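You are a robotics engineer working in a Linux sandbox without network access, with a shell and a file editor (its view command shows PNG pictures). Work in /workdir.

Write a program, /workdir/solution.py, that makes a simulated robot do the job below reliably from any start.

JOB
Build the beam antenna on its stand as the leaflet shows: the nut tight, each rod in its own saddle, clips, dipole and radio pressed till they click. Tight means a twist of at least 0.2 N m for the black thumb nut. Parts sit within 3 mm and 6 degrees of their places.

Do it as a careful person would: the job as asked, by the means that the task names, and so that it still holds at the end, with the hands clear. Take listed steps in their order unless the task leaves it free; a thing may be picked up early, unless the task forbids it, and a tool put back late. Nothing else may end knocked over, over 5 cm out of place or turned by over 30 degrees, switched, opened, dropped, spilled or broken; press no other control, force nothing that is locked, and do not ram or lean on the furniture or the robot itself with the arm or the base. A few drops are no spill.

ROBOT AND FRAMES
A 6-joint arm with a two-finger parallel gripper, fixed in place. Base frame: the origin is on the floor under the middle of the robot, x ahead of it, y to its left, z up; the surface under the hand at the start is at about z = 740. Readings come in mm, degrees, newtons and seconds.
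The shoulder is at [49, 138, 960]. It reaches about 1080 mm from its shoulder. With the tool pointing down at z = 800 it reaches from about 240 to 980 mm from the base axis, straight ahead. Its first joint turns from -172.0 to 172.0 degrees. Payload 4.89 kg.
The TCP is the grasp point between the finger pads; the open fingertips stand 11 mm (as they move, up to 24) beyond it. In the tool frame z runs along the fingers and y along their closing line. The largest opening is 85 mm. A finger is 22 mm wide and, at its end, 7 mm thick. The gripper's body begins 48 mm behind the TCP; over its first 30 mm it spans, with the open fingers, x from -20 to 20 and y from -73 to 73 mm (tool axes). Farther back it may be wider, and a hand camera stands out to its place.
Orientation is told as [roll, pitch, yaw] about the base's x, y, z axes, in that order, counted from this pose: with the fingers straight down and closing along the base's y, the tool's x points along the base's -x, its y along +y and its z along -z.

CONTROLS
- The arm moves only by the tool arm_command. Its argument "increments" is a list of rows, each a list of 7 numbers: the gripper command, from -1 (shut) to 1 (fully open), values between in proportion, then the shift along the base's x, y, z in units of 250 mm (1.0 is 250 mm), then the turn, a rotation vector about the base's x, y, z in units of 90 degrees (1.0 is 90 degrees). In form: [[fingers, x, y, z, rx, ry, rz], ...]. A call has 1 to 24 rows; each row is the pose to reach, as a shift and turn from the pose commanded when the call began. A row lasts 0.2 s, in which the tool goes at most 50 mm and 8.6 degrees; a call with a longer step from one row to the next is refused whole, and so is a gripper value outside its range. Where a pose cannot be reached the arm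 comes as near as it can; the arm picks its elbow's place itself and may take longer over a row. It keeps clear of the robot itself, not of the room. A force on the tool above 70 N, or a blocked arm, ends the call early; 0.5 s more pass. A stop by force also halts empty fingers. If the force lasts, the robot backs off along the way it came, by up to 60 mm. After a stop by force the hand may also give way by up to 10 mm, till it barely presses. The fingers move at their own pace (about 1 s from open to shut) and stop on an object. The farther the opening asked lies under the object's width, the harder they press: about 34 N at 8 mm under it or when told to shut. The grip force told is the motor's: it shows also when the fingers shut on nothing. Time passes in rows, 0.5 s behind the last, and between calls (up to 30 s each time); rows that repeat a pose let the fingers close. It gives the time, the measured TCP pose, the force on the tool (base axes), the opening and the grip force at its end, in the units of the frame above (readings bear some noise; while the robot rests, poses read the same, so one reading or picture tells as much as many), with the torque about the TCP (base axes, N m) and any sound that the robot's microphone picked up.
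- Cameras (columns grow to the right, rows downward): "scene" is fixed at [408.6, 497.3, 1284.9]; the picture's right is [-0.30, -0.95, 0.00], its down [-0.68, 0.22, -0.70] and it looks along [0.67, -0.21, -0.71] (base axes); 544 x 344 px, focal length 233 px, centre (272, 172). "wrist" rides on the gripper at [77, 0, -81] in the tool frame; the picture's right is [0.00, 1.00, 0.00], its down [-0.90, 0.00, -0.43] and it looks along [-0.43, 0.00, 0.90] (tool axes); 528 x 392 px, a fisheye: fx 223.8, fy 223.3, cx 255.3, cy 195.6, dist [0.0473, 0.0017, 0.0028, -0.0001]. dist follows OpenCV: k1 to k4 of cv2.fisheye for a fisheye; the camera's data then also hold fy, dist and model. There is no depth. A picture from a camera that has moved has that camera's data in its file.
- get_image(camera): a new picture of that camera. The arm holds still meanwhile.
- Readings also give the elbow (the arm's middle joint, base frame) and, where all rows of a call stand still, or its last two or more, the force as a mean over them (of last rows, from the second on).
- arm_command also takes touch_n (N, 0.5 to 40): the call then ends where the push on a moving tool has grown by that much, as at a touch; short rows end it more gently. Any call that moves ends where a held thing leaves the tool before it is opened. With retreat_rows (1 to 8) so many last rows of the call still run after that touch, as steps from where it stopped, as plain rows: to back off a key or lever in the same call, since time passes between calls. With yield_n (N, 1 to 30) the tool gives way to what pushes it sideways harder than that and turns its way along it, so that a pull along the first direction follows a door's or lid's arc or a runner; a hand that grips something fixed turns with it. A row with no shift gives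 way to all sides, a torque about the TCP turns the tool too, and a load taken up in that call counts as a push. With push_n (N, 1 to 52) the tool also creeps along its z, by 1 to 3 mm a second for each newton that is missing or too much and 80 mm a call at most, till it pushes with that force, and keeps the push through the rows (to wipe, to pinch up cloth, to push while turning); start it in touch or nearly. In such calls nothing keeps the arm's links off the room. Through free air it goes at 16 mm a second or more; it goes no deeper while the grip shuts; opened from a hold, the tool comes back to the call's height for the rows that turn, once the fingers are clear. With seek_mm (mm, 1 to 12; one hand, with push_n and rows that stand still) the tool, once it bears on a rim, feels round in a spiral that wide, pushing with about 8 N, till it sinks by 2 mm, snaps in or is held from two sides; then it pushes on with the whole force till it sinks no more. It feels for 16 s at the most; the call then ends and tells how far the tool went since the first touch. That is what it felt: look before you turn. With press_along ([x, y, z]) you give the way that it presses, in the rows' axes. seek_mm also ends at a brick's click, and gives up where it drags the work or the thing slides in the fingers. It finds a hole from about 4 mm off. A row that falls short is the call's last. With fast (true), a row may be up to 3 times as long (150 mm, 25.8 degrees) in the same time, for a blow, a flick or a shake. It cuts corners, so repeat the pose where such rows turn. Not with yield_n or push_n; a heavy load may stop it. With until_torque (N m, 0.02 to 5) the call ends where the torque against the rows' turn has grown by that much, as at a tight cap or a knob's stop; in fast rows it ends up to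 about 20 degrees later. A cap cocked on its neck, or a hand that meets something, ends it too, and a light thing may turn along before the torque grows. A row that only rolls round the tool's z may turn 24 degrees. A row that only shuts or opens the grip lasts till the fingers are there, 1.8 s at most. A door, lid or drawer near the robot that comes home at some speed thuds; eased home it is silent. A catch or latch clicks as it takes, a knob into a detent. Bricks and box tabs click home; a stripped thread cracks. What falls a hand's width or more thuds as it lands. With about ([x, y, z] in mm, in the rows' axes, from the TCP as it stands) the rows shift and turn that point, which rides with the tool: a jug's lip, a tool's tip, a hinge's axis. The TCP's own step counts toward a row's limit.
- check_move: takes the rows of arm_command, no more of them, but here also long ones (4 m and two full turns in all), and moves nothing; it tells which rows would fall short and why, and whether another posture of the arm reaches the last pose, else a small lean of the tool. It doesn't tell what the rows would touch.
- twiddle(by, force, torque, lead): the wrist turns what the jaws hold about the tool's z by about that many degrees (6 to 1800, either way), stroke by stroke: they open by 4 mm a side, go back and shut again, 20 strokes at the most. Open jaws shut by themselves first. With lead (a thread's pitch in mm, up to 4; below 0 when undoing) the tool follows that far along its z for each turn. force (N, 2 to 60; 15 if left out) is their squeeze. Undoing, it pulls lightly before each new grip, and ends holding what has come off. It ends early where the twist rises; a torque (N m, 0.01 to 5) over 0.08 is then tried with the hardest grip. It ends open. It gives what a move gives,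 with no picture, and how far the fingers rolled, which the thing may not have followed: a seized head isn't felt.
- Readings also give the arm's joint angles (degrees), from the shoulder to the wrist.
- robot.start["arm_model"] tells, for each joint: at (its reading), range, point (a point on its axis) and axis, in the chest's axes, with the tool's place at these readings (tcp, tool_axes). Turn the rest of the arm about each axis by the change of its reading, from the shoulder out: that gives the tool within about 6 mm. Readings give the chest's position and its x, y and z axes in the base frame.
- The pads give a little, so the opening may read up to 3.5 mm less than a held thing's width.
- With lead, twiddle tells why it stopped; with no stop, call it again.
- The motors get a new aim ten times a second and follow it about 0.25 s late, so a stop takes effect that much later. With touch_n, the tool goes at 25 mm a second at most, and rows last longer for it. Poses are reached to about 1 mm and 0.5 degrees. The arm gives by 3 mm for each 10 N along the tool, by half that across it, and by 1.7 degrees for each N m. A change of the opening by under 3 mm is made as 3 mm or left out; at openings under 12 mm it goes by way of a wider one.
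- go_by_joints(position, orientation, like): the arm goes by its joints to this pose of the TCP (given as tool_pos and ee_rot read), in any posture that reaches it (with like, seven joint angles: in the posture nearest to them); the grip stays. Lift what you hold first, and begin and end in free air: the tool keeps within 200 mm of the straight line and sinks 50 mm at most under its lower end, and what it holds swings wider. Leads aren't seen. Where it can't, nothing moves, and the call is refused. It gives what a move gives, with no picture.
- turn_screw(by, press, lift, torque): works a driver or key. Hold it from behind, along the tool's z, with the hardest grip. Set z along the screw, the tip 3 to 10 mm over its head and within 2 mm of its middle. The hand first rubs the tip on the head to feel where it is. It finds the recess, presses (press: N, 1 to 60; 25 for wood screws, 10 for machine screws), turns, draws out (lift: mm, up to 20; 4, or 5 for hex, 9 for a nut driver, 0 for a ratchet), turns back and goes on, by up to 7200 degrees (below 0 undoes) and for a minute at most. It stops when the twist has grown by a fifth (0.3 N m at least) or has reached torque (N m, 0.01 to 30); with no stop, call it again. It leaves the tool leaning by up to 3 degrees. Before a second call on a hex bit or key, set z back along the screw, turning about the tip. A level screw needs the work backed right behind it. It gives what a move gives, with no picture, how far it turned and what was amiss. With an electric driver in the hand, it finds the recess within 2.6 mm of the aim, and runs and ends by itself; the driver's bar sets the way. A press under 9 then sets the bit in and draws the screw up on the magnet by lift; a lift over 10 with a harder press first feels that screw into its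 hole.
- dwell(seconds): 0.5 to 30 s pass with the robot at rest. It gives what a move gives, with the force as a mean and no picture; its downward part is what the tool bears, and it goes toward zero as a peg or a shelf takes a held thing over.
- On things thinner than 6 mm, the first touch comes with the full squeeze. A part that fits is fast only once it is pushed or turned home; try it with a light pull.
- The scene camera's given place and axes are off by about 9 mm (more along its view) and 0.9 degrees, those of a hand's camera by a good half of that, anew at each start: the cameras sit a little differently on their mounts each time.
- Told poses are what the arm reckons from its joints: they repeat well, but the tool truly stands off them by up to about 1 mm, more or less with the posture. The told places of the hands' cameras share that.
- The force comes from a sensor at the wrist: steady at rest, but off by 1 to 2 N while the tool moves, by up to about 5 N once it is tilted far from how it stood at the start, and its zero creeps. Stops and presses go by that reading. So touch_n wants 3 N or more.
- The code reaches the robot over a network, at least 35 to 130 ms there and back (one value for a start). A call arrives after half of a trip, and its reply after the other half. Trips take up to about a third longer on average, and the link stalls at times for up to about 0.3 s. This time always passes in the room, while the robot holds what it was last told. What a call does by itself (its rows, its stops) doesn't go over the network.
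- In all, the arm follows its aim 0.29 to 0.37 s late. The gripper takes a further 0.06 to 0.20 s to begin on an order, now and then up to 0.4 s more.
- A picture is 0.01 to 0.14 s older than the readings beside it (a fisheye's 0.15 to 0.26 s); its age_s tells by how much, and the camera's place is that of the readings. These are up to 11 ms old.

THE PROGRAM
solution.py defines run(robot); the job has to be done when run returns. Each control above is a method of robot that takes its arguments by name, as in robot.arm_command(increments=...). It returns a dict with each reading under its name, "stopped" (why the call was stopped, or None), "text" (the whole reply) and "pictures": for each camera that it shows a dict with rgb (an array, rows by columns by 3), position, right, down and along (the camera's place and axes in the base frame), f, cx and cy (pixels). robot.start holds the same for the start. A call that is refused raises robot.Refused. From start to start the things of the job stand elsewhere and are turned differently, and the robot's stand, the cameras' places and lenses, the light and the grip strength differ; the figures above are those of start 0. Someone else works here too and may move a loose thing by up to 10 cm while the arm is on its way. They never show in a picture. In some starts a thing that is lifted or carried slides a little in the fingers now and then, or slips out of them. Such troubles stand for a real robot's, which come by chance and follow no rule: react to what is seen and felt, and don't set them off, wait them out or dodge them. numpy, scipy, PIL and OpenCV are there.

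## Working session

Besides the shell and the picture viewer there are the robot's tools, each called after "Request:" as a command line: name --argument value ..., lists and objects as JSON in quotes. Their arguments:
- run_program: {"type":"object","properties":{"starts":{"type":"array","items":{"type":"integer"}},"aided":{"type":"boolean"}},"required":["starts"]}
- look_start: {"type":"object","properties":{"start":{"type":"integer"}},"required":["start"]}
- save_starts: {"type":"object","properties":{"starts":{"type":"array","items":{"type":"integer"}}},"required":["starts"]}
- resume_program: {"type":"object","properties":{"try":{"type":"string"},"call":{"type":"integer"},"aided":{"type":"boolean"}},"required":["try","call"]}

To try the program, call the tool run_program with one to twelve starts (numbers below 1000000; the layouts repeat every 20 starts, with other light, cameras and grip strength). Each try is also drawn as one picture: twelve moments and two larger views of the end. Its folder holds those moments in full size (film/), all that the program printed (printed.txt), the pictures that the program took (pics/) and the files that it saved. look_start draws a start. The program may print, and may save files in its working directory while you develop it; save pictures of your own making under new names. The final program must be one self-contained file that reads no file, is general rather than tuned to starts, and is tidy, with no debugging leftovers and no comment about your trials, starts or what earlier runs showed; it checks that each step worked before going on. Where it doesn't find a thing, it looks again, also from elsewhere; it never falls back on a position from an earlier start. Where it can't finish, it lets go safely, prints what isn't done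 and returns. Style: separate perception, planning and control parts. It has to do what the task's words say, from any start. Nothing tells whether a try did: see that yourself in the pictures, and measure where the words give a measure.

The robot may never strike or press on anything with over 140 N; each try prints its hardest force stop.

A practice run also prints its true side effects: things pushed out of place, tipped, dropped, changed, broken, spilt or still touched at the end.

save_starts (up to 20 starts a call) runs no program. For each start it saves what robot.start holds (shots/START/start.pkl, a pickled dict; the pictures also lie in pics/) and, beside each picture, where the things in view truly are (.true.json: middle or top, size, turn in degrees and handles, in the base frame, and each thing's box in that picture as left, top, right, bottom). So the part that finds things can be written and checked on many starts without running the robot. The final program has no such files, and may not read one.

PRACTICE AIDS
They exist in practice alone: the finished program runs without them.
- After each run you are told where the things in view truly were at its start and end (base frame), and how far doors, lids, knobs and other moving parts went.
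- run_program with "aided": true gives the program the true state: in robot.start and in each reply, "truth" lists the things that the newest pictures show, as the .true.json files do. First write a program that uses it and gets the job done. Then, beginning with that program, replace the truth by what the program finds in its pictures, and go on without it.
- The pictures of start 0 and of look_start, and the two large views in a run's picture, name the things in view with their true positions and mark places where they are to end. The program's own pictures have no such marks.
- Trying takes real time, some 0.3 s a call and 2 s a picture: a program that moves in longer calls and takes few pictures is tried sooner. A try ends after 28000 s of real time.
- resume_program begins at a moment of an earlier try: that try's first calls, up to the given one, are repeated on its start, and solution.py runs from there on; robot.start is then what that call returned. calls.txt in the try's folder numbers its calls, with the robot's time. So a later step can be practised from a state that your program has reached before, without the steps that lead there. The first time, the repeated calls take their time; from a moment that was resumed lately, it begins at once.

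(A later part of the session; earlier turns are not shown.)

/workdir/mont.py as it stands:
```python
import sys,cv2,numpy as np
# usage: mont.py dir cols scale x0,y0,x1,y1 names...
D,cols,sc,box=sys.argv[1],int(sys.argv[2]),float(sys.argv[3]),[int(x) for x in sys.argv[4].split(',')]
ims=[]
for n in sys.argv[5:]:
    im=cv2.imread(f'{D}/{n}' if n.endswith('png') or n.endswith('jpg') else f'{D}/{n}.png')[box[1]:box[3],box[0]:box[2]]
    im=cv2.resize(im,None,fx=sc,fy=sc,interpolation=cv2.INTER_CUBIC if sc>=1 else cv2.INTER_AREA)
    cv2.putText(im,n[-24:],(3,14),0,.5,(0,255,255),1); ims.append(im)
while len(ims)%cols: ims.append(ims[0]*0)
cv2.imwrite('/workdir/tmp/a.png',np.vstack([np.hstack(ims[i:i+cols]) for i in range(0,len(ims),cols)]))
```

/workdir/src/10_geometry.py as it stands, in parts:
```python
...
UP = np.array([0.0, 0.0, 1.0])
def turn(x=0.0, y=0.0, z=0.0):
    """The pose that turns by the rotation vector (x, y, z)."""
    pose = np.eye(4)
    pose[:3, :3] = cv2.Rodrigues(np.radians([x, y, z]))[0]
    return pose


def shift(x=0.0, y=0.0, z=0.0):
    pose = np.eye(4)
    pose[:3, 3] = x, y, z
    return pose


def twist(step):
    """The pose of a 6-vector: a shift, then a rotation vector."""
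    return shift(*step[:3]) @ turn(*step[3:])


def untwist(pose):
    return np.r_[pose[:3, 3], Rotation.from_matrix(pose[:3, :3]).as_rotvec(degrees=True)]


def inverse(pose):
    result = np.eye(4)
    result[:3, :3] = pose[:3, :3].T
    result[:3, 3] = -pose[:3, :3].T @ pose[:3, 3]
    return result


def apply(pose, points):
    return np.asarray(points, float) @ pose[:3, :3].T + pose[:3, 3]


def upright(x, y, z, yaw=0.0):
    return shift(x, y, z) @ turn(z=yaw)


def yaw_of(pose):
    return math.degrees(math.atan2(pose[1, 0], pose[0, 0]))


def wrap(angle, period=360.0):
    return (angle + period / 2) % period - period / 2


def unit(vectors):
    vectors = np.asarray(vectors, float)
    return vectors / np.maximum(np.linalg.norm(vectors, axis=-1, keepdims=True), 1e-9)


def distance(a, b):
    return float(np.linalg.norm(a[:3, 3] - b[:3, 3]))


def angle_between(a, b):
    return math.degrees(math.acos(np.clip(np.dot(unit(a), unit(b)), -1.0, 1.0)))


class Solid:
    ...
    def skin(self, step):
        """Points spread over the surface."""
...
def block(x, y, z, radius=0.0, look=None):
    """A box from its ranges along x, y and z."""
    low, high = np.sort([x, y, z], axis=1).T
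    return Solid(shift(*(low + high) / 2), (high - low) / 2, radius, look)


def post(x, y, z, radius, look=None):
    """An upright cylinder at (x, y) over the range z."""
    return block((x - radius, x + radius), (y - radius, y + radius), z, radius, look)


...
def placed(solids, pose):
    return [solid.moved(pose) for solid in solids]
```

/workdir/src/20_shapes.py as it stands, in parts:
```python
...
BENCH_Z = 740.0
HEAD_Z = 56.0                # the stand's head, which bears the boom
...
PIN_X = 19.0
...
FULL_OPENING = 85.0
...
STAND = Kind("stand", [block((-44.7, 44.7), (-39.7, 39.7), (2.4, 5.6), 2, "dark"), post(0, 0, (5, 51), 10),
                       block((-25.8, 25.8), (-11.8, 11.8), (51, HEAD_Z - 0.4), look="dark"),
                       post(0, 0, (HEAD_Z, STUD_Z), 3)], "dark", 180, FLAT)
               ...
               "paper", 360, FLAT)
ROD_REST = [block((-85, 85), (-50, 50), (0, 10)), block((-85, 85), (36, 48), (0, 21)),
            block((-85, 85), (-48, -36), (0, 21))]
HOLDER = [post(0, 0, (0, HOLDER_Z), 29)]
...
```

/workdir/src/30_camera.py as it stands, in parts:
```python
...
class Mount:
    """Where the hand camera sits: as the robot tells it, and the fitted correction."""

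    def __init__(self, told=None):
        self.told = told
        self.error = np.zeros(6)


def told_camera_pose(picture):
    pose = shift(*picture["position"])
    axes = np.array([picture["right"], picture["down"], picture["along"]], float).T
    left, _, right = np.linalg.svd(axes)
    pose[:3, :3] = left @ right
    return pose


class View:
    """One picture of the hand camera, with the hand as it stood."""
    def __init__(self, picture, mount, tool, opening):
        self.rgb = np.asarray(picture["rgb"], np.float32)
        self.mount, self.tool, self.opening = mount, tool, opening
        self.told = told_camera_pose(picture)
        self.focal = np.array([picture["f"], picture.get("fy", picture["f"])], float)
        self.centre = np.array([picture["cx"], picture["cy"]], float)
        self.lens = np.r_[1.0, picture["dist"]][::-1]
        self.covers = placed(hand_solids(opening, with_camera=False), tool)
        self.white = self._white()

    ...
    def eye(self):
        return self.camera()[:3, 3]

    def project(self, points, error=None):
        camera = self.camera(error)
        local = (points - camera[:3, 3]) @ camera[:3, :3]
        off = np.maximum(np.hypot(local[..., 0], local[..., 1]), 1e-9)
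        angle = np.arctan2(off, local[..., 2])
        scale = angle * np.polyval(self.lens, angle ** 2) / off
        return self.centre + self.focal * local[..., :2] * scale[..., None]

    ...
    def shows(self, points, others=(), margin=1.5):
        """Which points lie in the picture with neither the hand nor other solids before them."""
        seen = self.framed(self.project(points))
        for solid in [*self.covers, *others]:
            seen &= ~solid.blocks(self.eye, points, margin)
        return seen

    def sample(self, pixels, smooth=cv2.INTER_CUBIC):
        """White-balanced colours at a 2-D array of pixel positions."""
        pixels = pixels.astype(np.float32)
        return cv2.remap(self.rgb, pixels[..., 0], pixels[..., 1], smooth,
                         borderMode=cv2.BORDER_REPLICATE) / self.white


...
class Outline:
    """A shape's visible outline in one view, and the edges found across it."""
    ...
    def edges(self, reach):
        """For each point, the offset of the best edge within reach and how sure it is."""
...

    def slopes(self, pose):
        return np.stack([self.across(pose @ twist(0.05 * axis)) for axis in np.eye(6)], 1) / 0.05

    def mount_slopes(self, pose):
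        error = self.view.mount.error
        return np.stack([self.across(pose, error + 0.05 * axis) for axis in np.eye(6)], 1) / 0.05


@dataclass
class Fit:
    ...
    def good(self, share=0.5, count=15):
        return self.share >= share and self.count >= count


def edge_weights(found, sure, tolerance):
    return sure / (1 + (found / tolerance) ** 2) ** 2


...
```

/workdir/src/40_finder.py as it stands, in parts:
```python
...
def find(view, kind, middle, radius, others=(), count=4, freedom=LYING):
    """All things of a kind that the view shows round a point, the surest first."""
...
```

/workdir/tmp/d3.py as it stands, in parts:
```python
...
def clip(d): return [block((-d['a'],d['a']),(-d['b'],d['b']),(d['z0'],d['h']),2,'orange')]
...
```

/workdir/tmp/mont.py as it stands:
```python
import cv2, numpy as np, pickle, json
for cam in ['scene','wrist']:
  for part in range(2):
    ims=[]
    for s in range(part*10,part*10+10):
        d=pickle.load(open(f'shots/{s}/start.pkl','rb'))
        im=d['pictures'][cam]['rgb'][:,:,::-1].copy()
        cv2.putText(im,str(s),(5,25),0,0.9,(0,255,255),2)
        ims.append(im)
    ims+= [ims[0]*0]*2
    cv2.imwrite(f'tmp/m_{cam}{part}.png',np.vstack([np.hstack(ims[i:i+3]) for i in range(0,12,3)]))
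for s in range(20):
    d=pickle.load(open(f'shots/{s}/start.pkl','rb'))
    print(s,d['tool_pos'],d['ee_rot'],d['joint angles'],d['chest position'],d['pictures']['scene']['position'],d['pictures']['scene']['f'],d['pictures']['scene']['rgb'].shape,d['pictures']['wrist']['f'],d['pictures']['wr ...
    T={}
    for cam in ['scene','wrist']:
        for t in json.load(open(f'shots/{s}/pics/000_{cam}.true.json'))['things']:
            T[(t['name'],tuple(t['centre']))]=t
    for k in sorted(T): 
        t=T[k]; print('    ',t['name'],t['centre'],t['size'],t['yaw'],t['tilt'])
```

View /workdir/tmp/a.png

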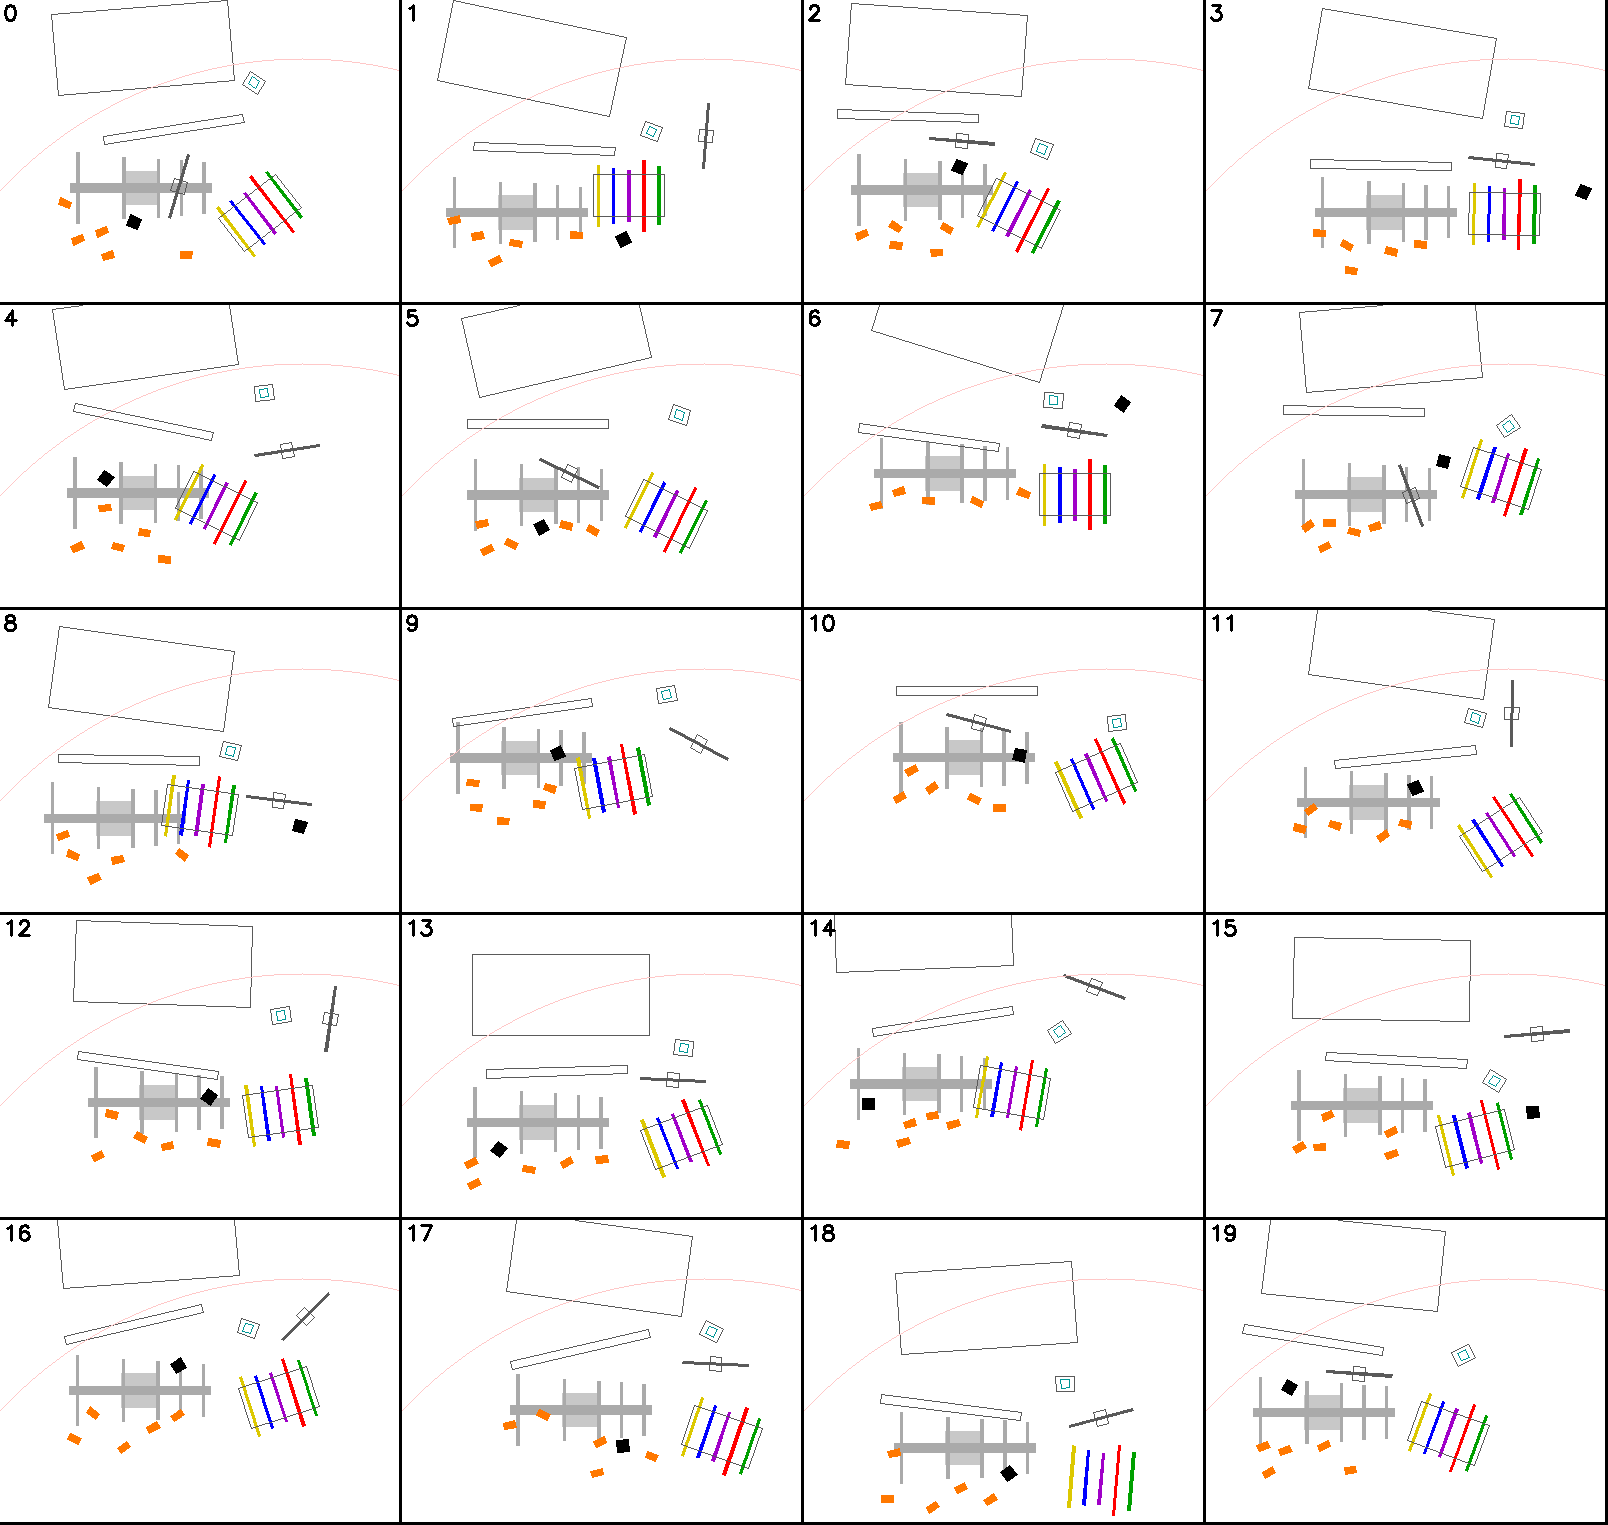

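```bash
cd /workdir; python3 -c "
import pickle
for s in (0,9):
    st=pickle.load(open(f'shots/{s}/start.pkl','rb'))
    m=st['arm_model']
    for k,v in m.items():
        if isinstance(v,list) and isinstance(v[0],dict):
            for j in v: print(j)
        else: print(k,v)
print(st['text'])
"; ls runs/004_start0/*.png | xargs -n1 basename | tr '\n' ' '; python3 mont.py runs/004_start0 3 2 130,60,400,290 s_a s_b s_c s_d s_e s_f
```

```text
at [4.7, 4.91, 0.0, 92.04, 96.96, 90.03, 4.65]
range [[-170.0, 170.0], [-95.0, 112.0], [0.0, 0.0], [2.0, 164.0], [-66.0, 273.0], [-170.0, 170.0], [-175.0, 175.0]]
point [[60.0, 0.0, 0.0], [48.7, 137.5, 0.0], [48.7, 137.5, 0.0], [95.7, 10.0, 423.4], [483.5, 41.9, 376.0], [473.1, 168.4, 376.0], [572.8, 176.6, 276.0]]
axis [[0.0, 0.0, 1.0], [-0.082, 0.9966, 0.0], [0.0, 0.0, 0.0], [-0.082, 0.9966, 0.0], [0.082, -0.9966, 0.0], [-0.9966, -0.082, -0.0002], [0.0002, -0.0005, -1.0]]
slides [False, False, False, False, False, False, False]
tcp [572.8, 176.5, 134.0]
tool_axes [[-1.0, -0.0009, -0.0002], [-0.0009, 1.0, -0.0005], [0.0002, -0.0005, -1.0]]
at [35.59, -8.35, 0.0, 114.18, 105.8, 90.02, 35.57]
range [[-170.0, 170.0], [-95.0, 112.0], [0.0, 0.0], [2.0, 164.0], [-66.0, 273.0], [-170.0, 170.0], [-175.0, 175.0]]
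point [[60.0, 0.0, 0.0], [-20.3, 112.2, 0.0], [-20.3, 112.2, 0.0], [5.7, -30.2, 420.5], [312.4, 189.2, 313.5], [238.5, 292.5, 313.5], [319.8, 350.7, 213.5]]
axis [[0.0, 0.0, 1.0], [-0.5819, 0.8132, 0.0], [0.0, 0.0, 0.0], [-0.5819, 0.8132, 0.0], [0.5819, -0.8132, 0.0], [-0.8132, -0.5819, 0.0006], [-0.0003, -0.0006, -1.0]]
slides [False, False, False, False, False, False, False]
tcp [319.8, 350.6, 71.4]
tool_axes [[-1.0, -0.0003, 0.0003], [-0.0003, 1.0, -0.0006], [-0.0003, -0.0006, -1.0]]
time: 0.0
tool_pos: [319.9, 350.6, 1031.3]
ee_rot: [0.0, 0.0, 0.0]
contact_force: [0.0, 0.0, 0.0]
torque: [0.0, 0.0, 0.0]
width: 85.1
gripper_force: 0.0
joint angles: [35.6, -8.3, 0.0, 114.2, 105.8, 90.0, 35.6]
elbow: [6.2, -29.8, 1379.9]
chest position: [0.2, -0.1, 960.0]
chest axes: [[1.0, 0.0, 0.0], [0.0, 1.0, 0.0], [0.0, 0.0, 1.0]]
b_0.png b_1.png b_2.png b_3.png b_4.png b_5.png b_s1.png b_s2.png b_s3.png clip_held.png clip_pre.png clip_sc.png dip_held.png dip_pre.png dip_sc.png film.png fing-0.3.png fing-0.6.png fing-1.png fing0.2.png fing1.png nut_held.png nut_pre.png nut_sc.png r_a.png r_b.png radio_held.png radio_pre.png radio_sc.png s_a.png s_b.png s_c.png s_d.png s_e.png s_f.png s_g.png s_h.png 
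```

View /workdir/tmp/a.png

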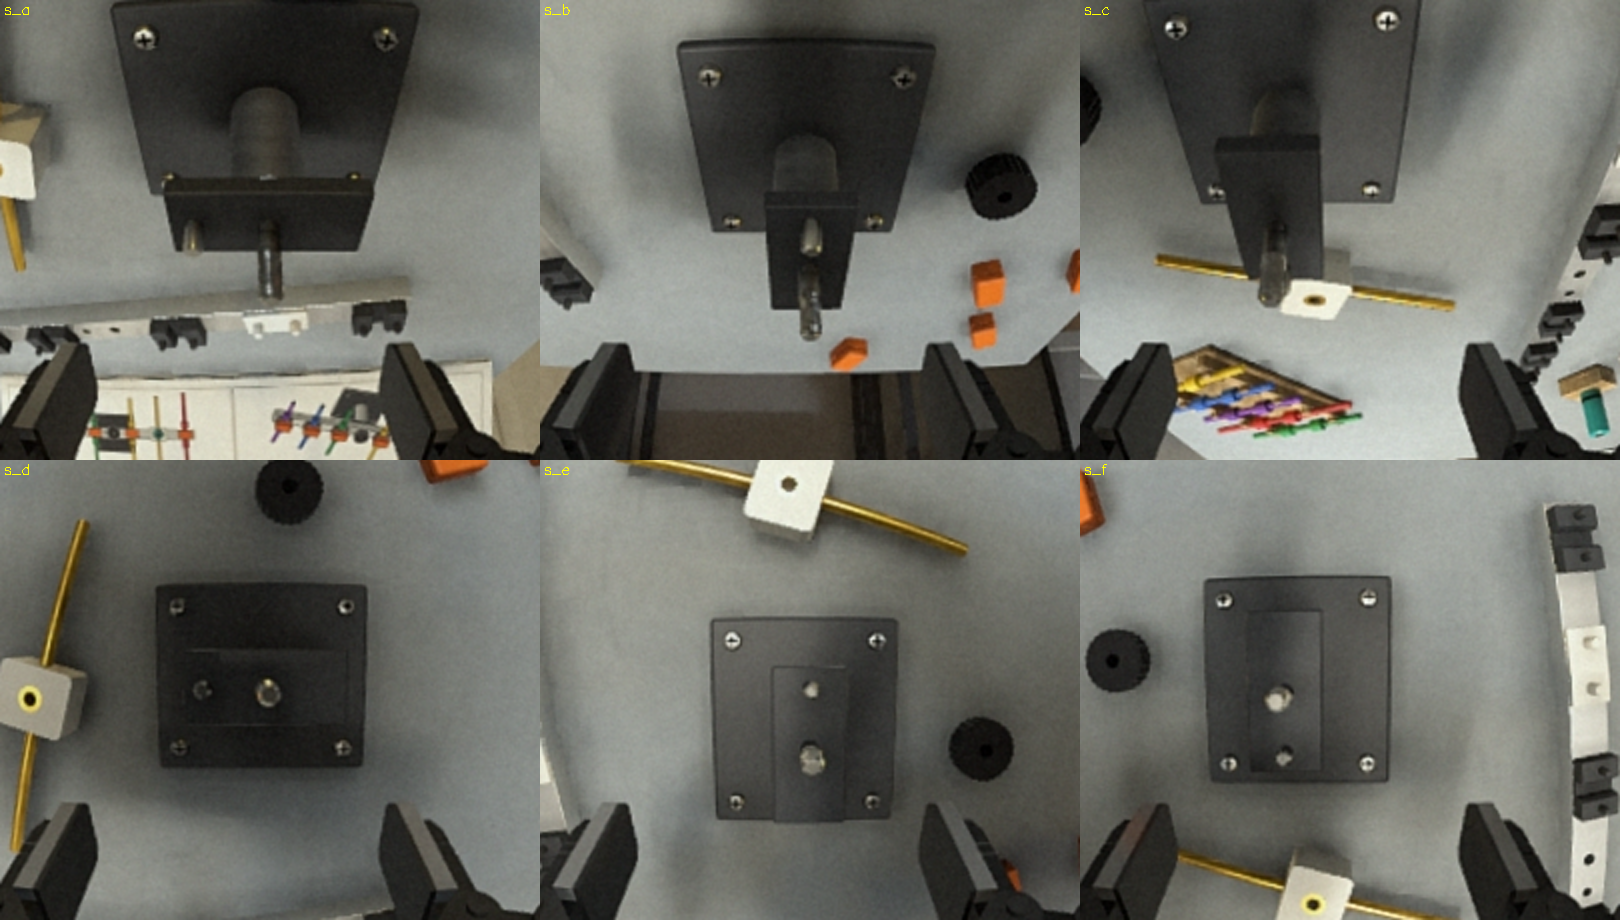

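```bash
cd /workdir; python3 - <<'E'
import pickle
L=pickle.load(open('tmp/lay.pkl','rb'))
print({s:sorted({t['foot_top_z'][0] for t in l['things'] if 'rod' not in t['name'] and 'radio' not in t['name']}) for s,l in L.items()})
print({t['name'] for l in L.values() for t in l['things']})
E
python3 mont.py runs/004_start0 3 1.3 40,0,470,330 r_a r_b clip_pre clip_held dip_held nut_held radio_held b_s1 b_s2
```

```text
{0: [740.0], 1: [740.0], 2: [740.0], 3: [740.0], 4: [740.0], 5: [740.0], 6: [740.0], 7: [740.0], 8: [740.0], 9: [740.0], 10: [740.0], 11: [740.0], 12: [740.0], 13: [740.0], 14: [740.0], 15: [740.0], 16: [740.0], 17: [740.0], 18: [740.0], 19: [740.0]}
{'black thumb nut', 'red antenna rod', 'purple antenna rod', 'orange rod clip', 'plug stand', 'white dipole block', 'teal link radio', 'yellow antenna rod', 'leaflet', 'green antenna rod', 'rod rest', 'blue antenna rod', 'antenna boom'}
```

View /workdir/tmp/a.png

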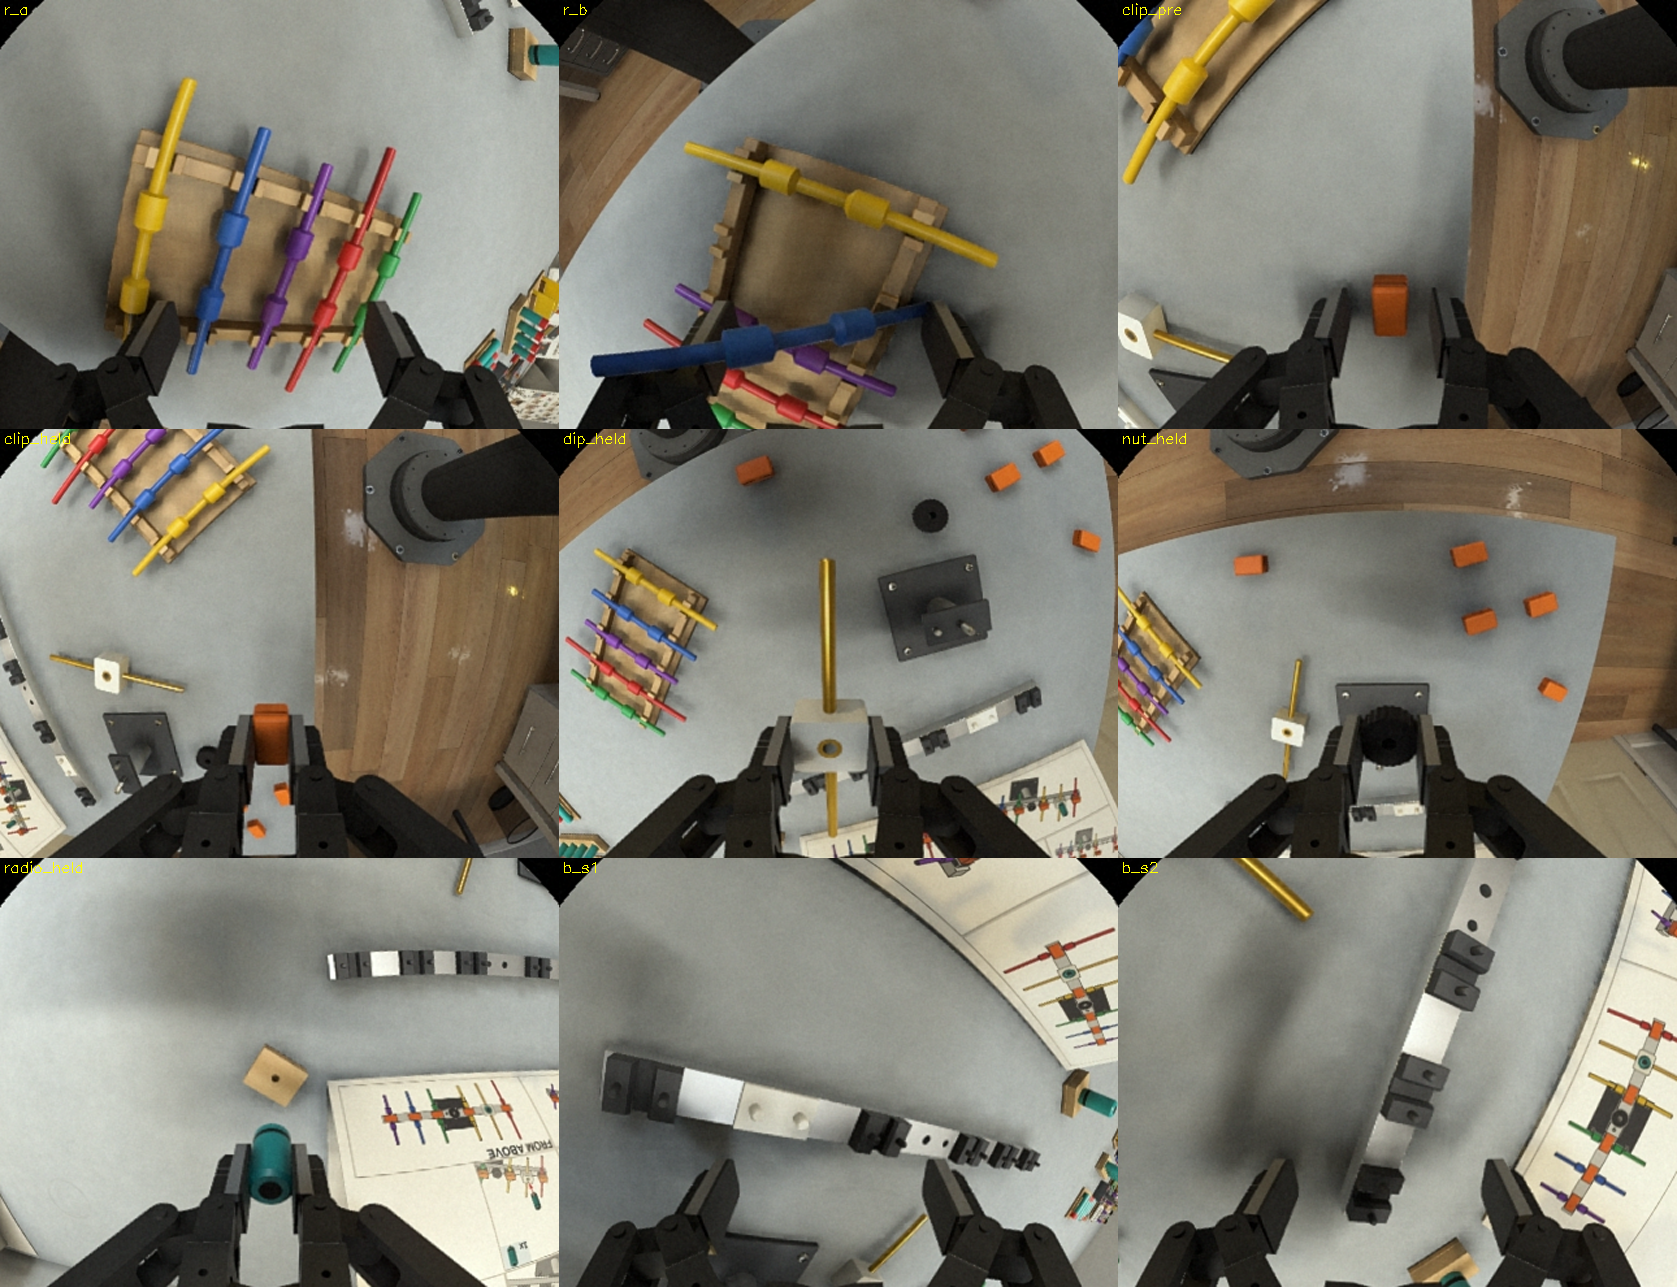

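```bash
cd /workdir; python3 - <<'E'
import re
p='src/30_camera.py'; s=open(p).read()
s=s.replace('''    def slopes(self, pose):
        return np.stack([self.across(pose @ twist(0.05 * axis)) for axis in np.eye(6)], 1) / 0.05

    def mount_slopes(self, pose):
        error = self.view.mount.error
        return np.stack([self.across(pose, error + 0.05 * axis) for axis in np.eye(6)], 1) / 0.05
''','''    def slopes(self, pose):
        moves = [self.across(pose @ twist(0.05 * axis)) for axis in np.eye(6)]
        return (moves - self.across(pose)).T / 0.05

    def mount_slopes(self, pose):
        moves = [self.across(pose, self.view.mount.error + 0.05 * axis) for axis in np.eye(6)]
        return (moves - self.across(pose)).T / 0.05
''')
s=s.replace('''    def __init__(self, told=None):
        self.told = told
        self.error = np.zeros(6)
''','''    def __init__(self):
        self.error = np.zeros(6)
        self._told = []

    def tool(self, camera, reading):
        """The tool's pose that goes with a told camera pose, free of one reading's noise."""
        self._told.append(inverse(reading) @ camera)
        first = self._told[0]
        mean = np.mean([untwist(inverse(first) @ told) for told in self._told], axis=0)
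        return camera @ inverse(first @ twist(mean))
''')
s=s.replace('''        self.mount, self.tool, self.opening = mount, tool, opening
        self.told = told_camera_pose(picture)
''','''        self.mount, self.opening = mount, opening
        self.told = told_camera_pose(picture)
        self.tool = mount.tool(self.told, tool)
''')
open(p,'w').write(s)
p='src/20_shapes.py'; s=open(p).read()
s=s.replace('''ROD_REST = [block((-85, 85), (-50, 50), (0, 10)), block((-85, 85), (36, 48), (0, 21)),
            block((-85, 85), (-48, -36), (0, 21))]''','''ROD_REST = [block((-85, 85), (-50, 50), (0, 10)), block((-85, 85), (39, 47), (0, 21)),
            block((-85, 85), (-47, -39), (0, 21))]''')
open(p,'w').write(s)
p='src/10_geometry.py'; s=open(p).read()
s=s.replace('''def yaw_of(pose):''','''def raised(pose, height):
    return shift(z=height) @ pose


def yaw_of(pose):''')
open(p,'w').write(s)
E
cat > src/42_calibrate.py <<'E'
# ----------------------------------------------------------------------------
# Perception: the stand, which also serves to find how the camera is mounted.
# ----------------------------------------------------------------------------

ANY_HEIGHT = np.array([20.0, 20.0, 10.0, 0.0, 0.0, 20.0])


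def find_stand(view, middle, radius):
    """The stand's pose as one view shows it, whatever the mount's error; else None."""
    fits = [fit for fit in find(view, STAND, middle, radius, count=3, freedom=ANY_HEIGHT) if fit.good(0.75)]
    return fits[0].pose if fits else None


def fit_mount(views, poses):
    """Fits the mount's error and the stand together; poses are the stand's as each view shows it."""
    mount = views[0].mount
    stand = upright(*np.mean([pose[:2, 3] for pose in poses], axis=0), BENCH_Z, yaw_of(poses[0]))
    poses = [pose @ turn(z=180 * round((yaw_of(stand) - yaw_of(pose)) / 180)) for pose in poses]
    prior = 1 / np.array([50, 50, 1e-3, 1e-3, 1e-3, 50, 10, 10, 15, 1.5, 1.5, 1.5, 0.3]) ** 2
    for reach in (2.0, 2.5, 1.5, 1.5):
        outlines = [Outline(view, STAND.solids, pose, reach) for view, pose in zip(views, poses)]
        found, sure = np.hstack([outline.edges(reach) for outline in outlines])
        weights, bias = edge_weights(found, sure, reach / 2), 0.0
        for _ in range(4):
            misses = found - bias - np.hstack([outline.across(stand) for outline in outlines])
            slopes = np.vstack([np.c_[o.slopes(stand), o.mount_slopes(stand), np.ones(o.count)]
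                                for o in outlines])
            step = np.linalg.solve((slopes.T * weights) @ slopes + np.diag(prior),
                                   (slopes.T * weights) @ misses - prior * np.r_[np.zeros(6), mount.error, bias])
            stand, mount.error, bias = stand @ twist(step[:6]), mount.error + step[6:12], bias + step[12]
        poses = [stand] * len(views)
    return Fit(stand, float(np.mean(sure * (np.abs(misses) < 0.9))), len(found))


def pin_glint(views, stand):
    """How much the place of the locating pin stands out from the stand's dark head."""
    points = apply(stand, post(PIN_X, 0, (HEAD_Z + 2, HEAD_Z + 7), 2).skin(1))
    glint = 0.0
    for view in views:
        if view.shows(points, placed(STAND.solids[-1:], stand)).all():
            levels = view.sample(view.project(points)[None])[0].mean(1)
            glint += levels.std() / (levels.mean() + 10)
    return glint


def toward_pin(views, stand):
    """The stand's pose with its x towards the locating pin."""
    return max(stand, stand @ turn(z=180), key=lambda pose: pin_glint(views, pose))


E
cat > src/60_arm.py <<'E'
# ----------------------------------------------------------------------------
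# Control: moving the arm.
# ----------------------------------------------------------------------------

class Setback(Exception):
    """A step didn't go as planned; it may be tried again."""


def tool_pose(reply):
    pose = shift(*reply["tool_pos"])
    pose[:3, :3] = Rotation.from_euler("xyz", reply["ee_rot"], degrees=True).as_matrix()
    return pose @ DOWN


class Arm:
    """The robot's controls in terms of poses; every move is reckoned from the measured pose."""

    ROWS = 20

    def __init__(self, robot, mount):
        self.robot, self.mount = robot, mount
        self.reach = Reach(robot.start)
        self.fingers = 1.0
        self._note(robot.start)

    def _note(self, reply):
        self.reply = reply
        self.pose = tool_pose(reply)
        self.opening = reply["width"]
        return reply

    def _row(self, pose):
        step = untwist(pose @ inverse(self.pose))
        return [self.fingers, *((pose - self.pose)[:3, 3] / 250).tolist(), *(step[3:] / 90).tolist()]

    def follow(self, poses, **options):
        """Runs through poses, a row each; tells whether nothing stopped the arm."""
        for first in range(0, len(poses), self.ROWS):
            rows = [self._row(pose) for pose in poses[first:first + self.ROWS]]
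            if self._note(self.robot.arm_command(increments=rows, **options))["stopped"]:
                return False
        return True

    def travel(self, *corners, pace=36.0):
        """Goes through free air by straight legs."""
        poses = []
        for start, end in zip((self.pose, *corners), corners):
            poses += self.reach.line(start, end, pace, 7.0)
        if not self.follow(poses + poses[-1:] * 2) or not near(self.pose, corners[-1], 3.0, 2.0):
            raise Setback("the arm didn't get where it was sent")

    def settle(self, target):
        """Takes out what is left of a move's error."""
        for _ in range(2):
            if not near(self.pose, target, 0.3, 0.25):
                self.travel(target, pace=10.0)

    def feel(self, target, force=5.0, pace=4.0):
        """Goes slowly towards a pose; tells whether it touched something on the way."""
        return not self.follow(self.reach.line(self.pose, target, pace, 3.0), touch_n=force)

    def set_opening(self, opening):
        self.fingers = float(np.clip(2 * opening / FULL_OPENING - 1, -1, 1))
        self.follow([self.pose])

    def press(self, force, rows=6, **options):
        """Pushes straight down; tells whether something clicked."""
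        self.follow([self.pose] * rows, push_n=force, press_along=[0.0, 0.0, -1.0], **options)
        return "click" in self.reply["text"]

    def look(self):
        picture = self.robot.get_image(camera="wrist")["pictures"]["wrist"]
        return View(picture, self.mount, self.pose, self.opening)


E
cat > src/50_reach.py <<'E'
# ----------------------------------------------------------------------------
# Planning: where the hand can go.
# ----------------------------------------------------------------------------

DOWN = turn(y=180)           # the tool's axes with the fingers straight down


def hand_at(x, y, z, yaw=0.0):
    return upright(x, y, z, yaw) @ DOWN


def near(a, b, length, angle):
    off = untwist(inverse(a) @ b)
    return np.linalg.norm(off[:3]) <= length and np.linalg.norm(off[3:]) <= angle


class Reach:
    """The limits that the arm's length and its wrist set to the hand."""

    def __init__(self, start):
        model = start["arm_model"]
        points = np.array(model["point"]) + start["chest position"]
        across = np.array(model["axis"][1])
        flat = points - np.outer((points - points[0]) @ across, across)
        self.shoulder = points[0]
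        self.side = (points[6] - points[0]) @ across
        self.length = np.linalg.norm(flat[3] - flat[1]) + np.linalg.norm(flat[4] - flat[3])
        self.link = abs((points[6] - points[5]) @ unit(model["axis"][5]))
        self.hand = abs((np.array(model["tcp"]) + start["chest position"] - points[5]) @ unit(model["axis"][6]))
        self.roll_limit = model["range"][6][1]

    def posture(self, pose):
        """The first joint's angle, the wrist's roll, and how far the arm is stretched (1 at most)."""
        wrist = pose[:3, 3] - self.hand * pose[:3, 2] - self.shoulder
        swing = math.atan2(wrist[1], wrist[0]) - math.asin(min(self.side / math.hypot(*wrist[:2]), 1.0))
        across = np.array([-math.sin(swing), math.cos(swing), 0.0])
        link = unit(np.cross(pose[:3, 2], across))
        roll = math.atan2(-pose[:3, 0] @ np.cross(pose[:3, 2], link), -pose[:3, 0] @ link)
        stretch = np.linalg.norm(wrist - self.link * link - self.side * across) / self.length
        return math.degrees(swing), math.degrees(roll), stretch

    def allows(self, pose):
        _, roll, stretch = self.posture(pose)
        return abs(roll) < self.roll_limit - 12 and 0.35 < stretch < 0.992

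    def line(self, start, end, step, turn_step):
        """Poses along a straight line after start; the hand turns the way that the wrist can."""
        (swing, roll, _), (end_swing, end_roll, _) = self.posture(start), self.posture(end)
        guess = (end_swing - end_roll) - (swing - roll)
        spin = guess + wrap(heading(end) - heading(start) - guess)
        lean = untwist(inverse(start) @ turn(z=-spin) @ end)[3:]
        count = math.ceil(max(distance(start, end) / step, math.hypot(spin, *lean) / turn_step, 1))
        poses = []
        for share in np.arange(1, count + 1) / count:
            poses.append(turn(z=share * spin) @ start @ turn(*share * lean))
            poses[-1][:3, 3] = start[:3, 3] + share * (end - start)[:3, 3]
        return poses


def heading(tool):
    """The hand's yaw, told by its closing line, which always stays about level."""
    return math.degrees(math.atan2(-tool[0, 1], tool[1, 1]))


E
cat > build.sh <<'E'
#!/bin/bash
# build.sh [devfile...] : concatenates src into solution.py; dev files are appended
cd /workdir; cat src/[0-9]*.py > solution.py
if [ $# -gt 0 ]; then cat hooks.py "$@" >> solution.py; fi
python3 -c "import ast;ast.parse(open('solution.py').read())" && wc -l solution.py
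E
chmod +x build.sh
cat > hooks.py <<'E'

# ---- dev hooks ----
import pickle as _pk, time as _tm, sys as _sys
np.set_printoptions(suppress=True,linewidth=200,precision=2)
_LOG=open('log.txt','w') if __name__!='dev' else _sys.stdout
_N=[0,0]; _T0=_tm.process_time()
def log(*a): print(f'[{_N[0]} v{_N[1]} {_tm.process_time()-_T0:.0f}s]',*a,file=_LOG,flush=True)
def P(pose): return np.r_[pose[:3,3],yaw_of(pose),angle_between(pose[:3,2],UP)].round(2)
def H(pose): return np.r_[pose[:3,3],heading(pose),angle_between(pose[:3,2],-UP)].round(2)
class _Spy:
    def __init__(s,r): s.r=r; s.start=r.start; s.Refused=r.Refused
    def __getattr__(s,n):
        def f(**k):
            r=getattr(s.r,n)(**k); _N[0]+=1
            if n=='get_image': s.img=r; return r
            k2={a:b for a,b in k.items() if a not in('increments','press_along')}
            extra=[l for l in r['text'].split('\n') if not l.startswith(('time','tool_pos','ee_rot','contact_f','torque','width','gripper_f','joint','elbow','chest','mean force'))]
            if 'tool_pos' in r: log('   ',n[:7],len(k.get('increments',[])),k2 or '',H(tool_pose(r)),'F',np.array(r['contact_force']),'T',np.array(r['torque']),'w',r['width'],'t',r['time'],*extra)
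            else: log(n,r['text'])
            return r
        return f
_ai=Arm.__init__
def _init(s,robot,mount): _ai(s,_Spy(robot),mount)
Arm.__init__=_init
_al=Arm.look
def _look(s):
    v=_al(s); _N[1]+=1; v.n=_N[1]
    _pk.dump(dict(pic=s.robot.img['pictures']['wrist'],tool=v.tool,opening=s.opening,error=s.mount.error.copy(),truth=s.robot.img.get('truth')),open(f'v{_N[1]:03d}.pkl','wb'))
    log('   look',H(v.tool)); return v
Arm.look=_look
E
cat >> dev.py <<'E'
np.set_printoptions(suppress=True,linewidth=200,precision=2)
def LV(run,n,mount=None):
    d=pickle.load(open(glob.glob(f'/workdir/runs/{run}*/v{n:03d}.pkl')[0],'rb'))
    m=Mount(); m.error=d['error']; v=View(d['pic'],m,d['tool'],d['opening']); v.truth=d['truth']
    if mount is not None: v.mount=mount
    return v
def P(pose): return np.r_[pose[:3,3],yaw_of(pose),angle_between(pose[:3,2],UP)].round(2)
def H(pose): return np.r_[pose[:3,3],heading(pose),angle_between(pose[:3,2],-UP)].round(2)
E
cat > tmp/x1.py <<'E'
def run(robot):
    arm=Arm(robot,Mount())
    views=[]
    arm.travel(hand_at(*arm.pose[:2,3],1050))
    for x,y in ((620,60),(620,400)):
        arm.travel(hand_at(x,y,1050)); views.append(arm.look())
    p=find_stand(views[-1],views[-1].eye[:2]+[80,0],380)
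    cal=[views[-1]];poses=[p]
    for yaw,z in ((0,950),(-90,950),(-90,860),(0,860),(90,860),(90,950)):
        arm.travel(hand_at(*p[:2,3],z,yaw)@shift(x=-35)); v=arm.look()
        q=find_stand(v,p[:2,3],80)
        log(None if q is None else P(q))
        if q is not None: cal.append(v);poses.append(q)
    f=fit_mount(cal,poses)
    st=toward_pin(cal,f.pose)
    print(arm.mount.error,P(st),round(f.share,2),f.count,len(cal),round(pin_glint(cal,st),2),round(pin_glint(cal,st@turn(z=180)),2))
E
./build.sh tmp/x1.py
```

```text
915 solution.py
```

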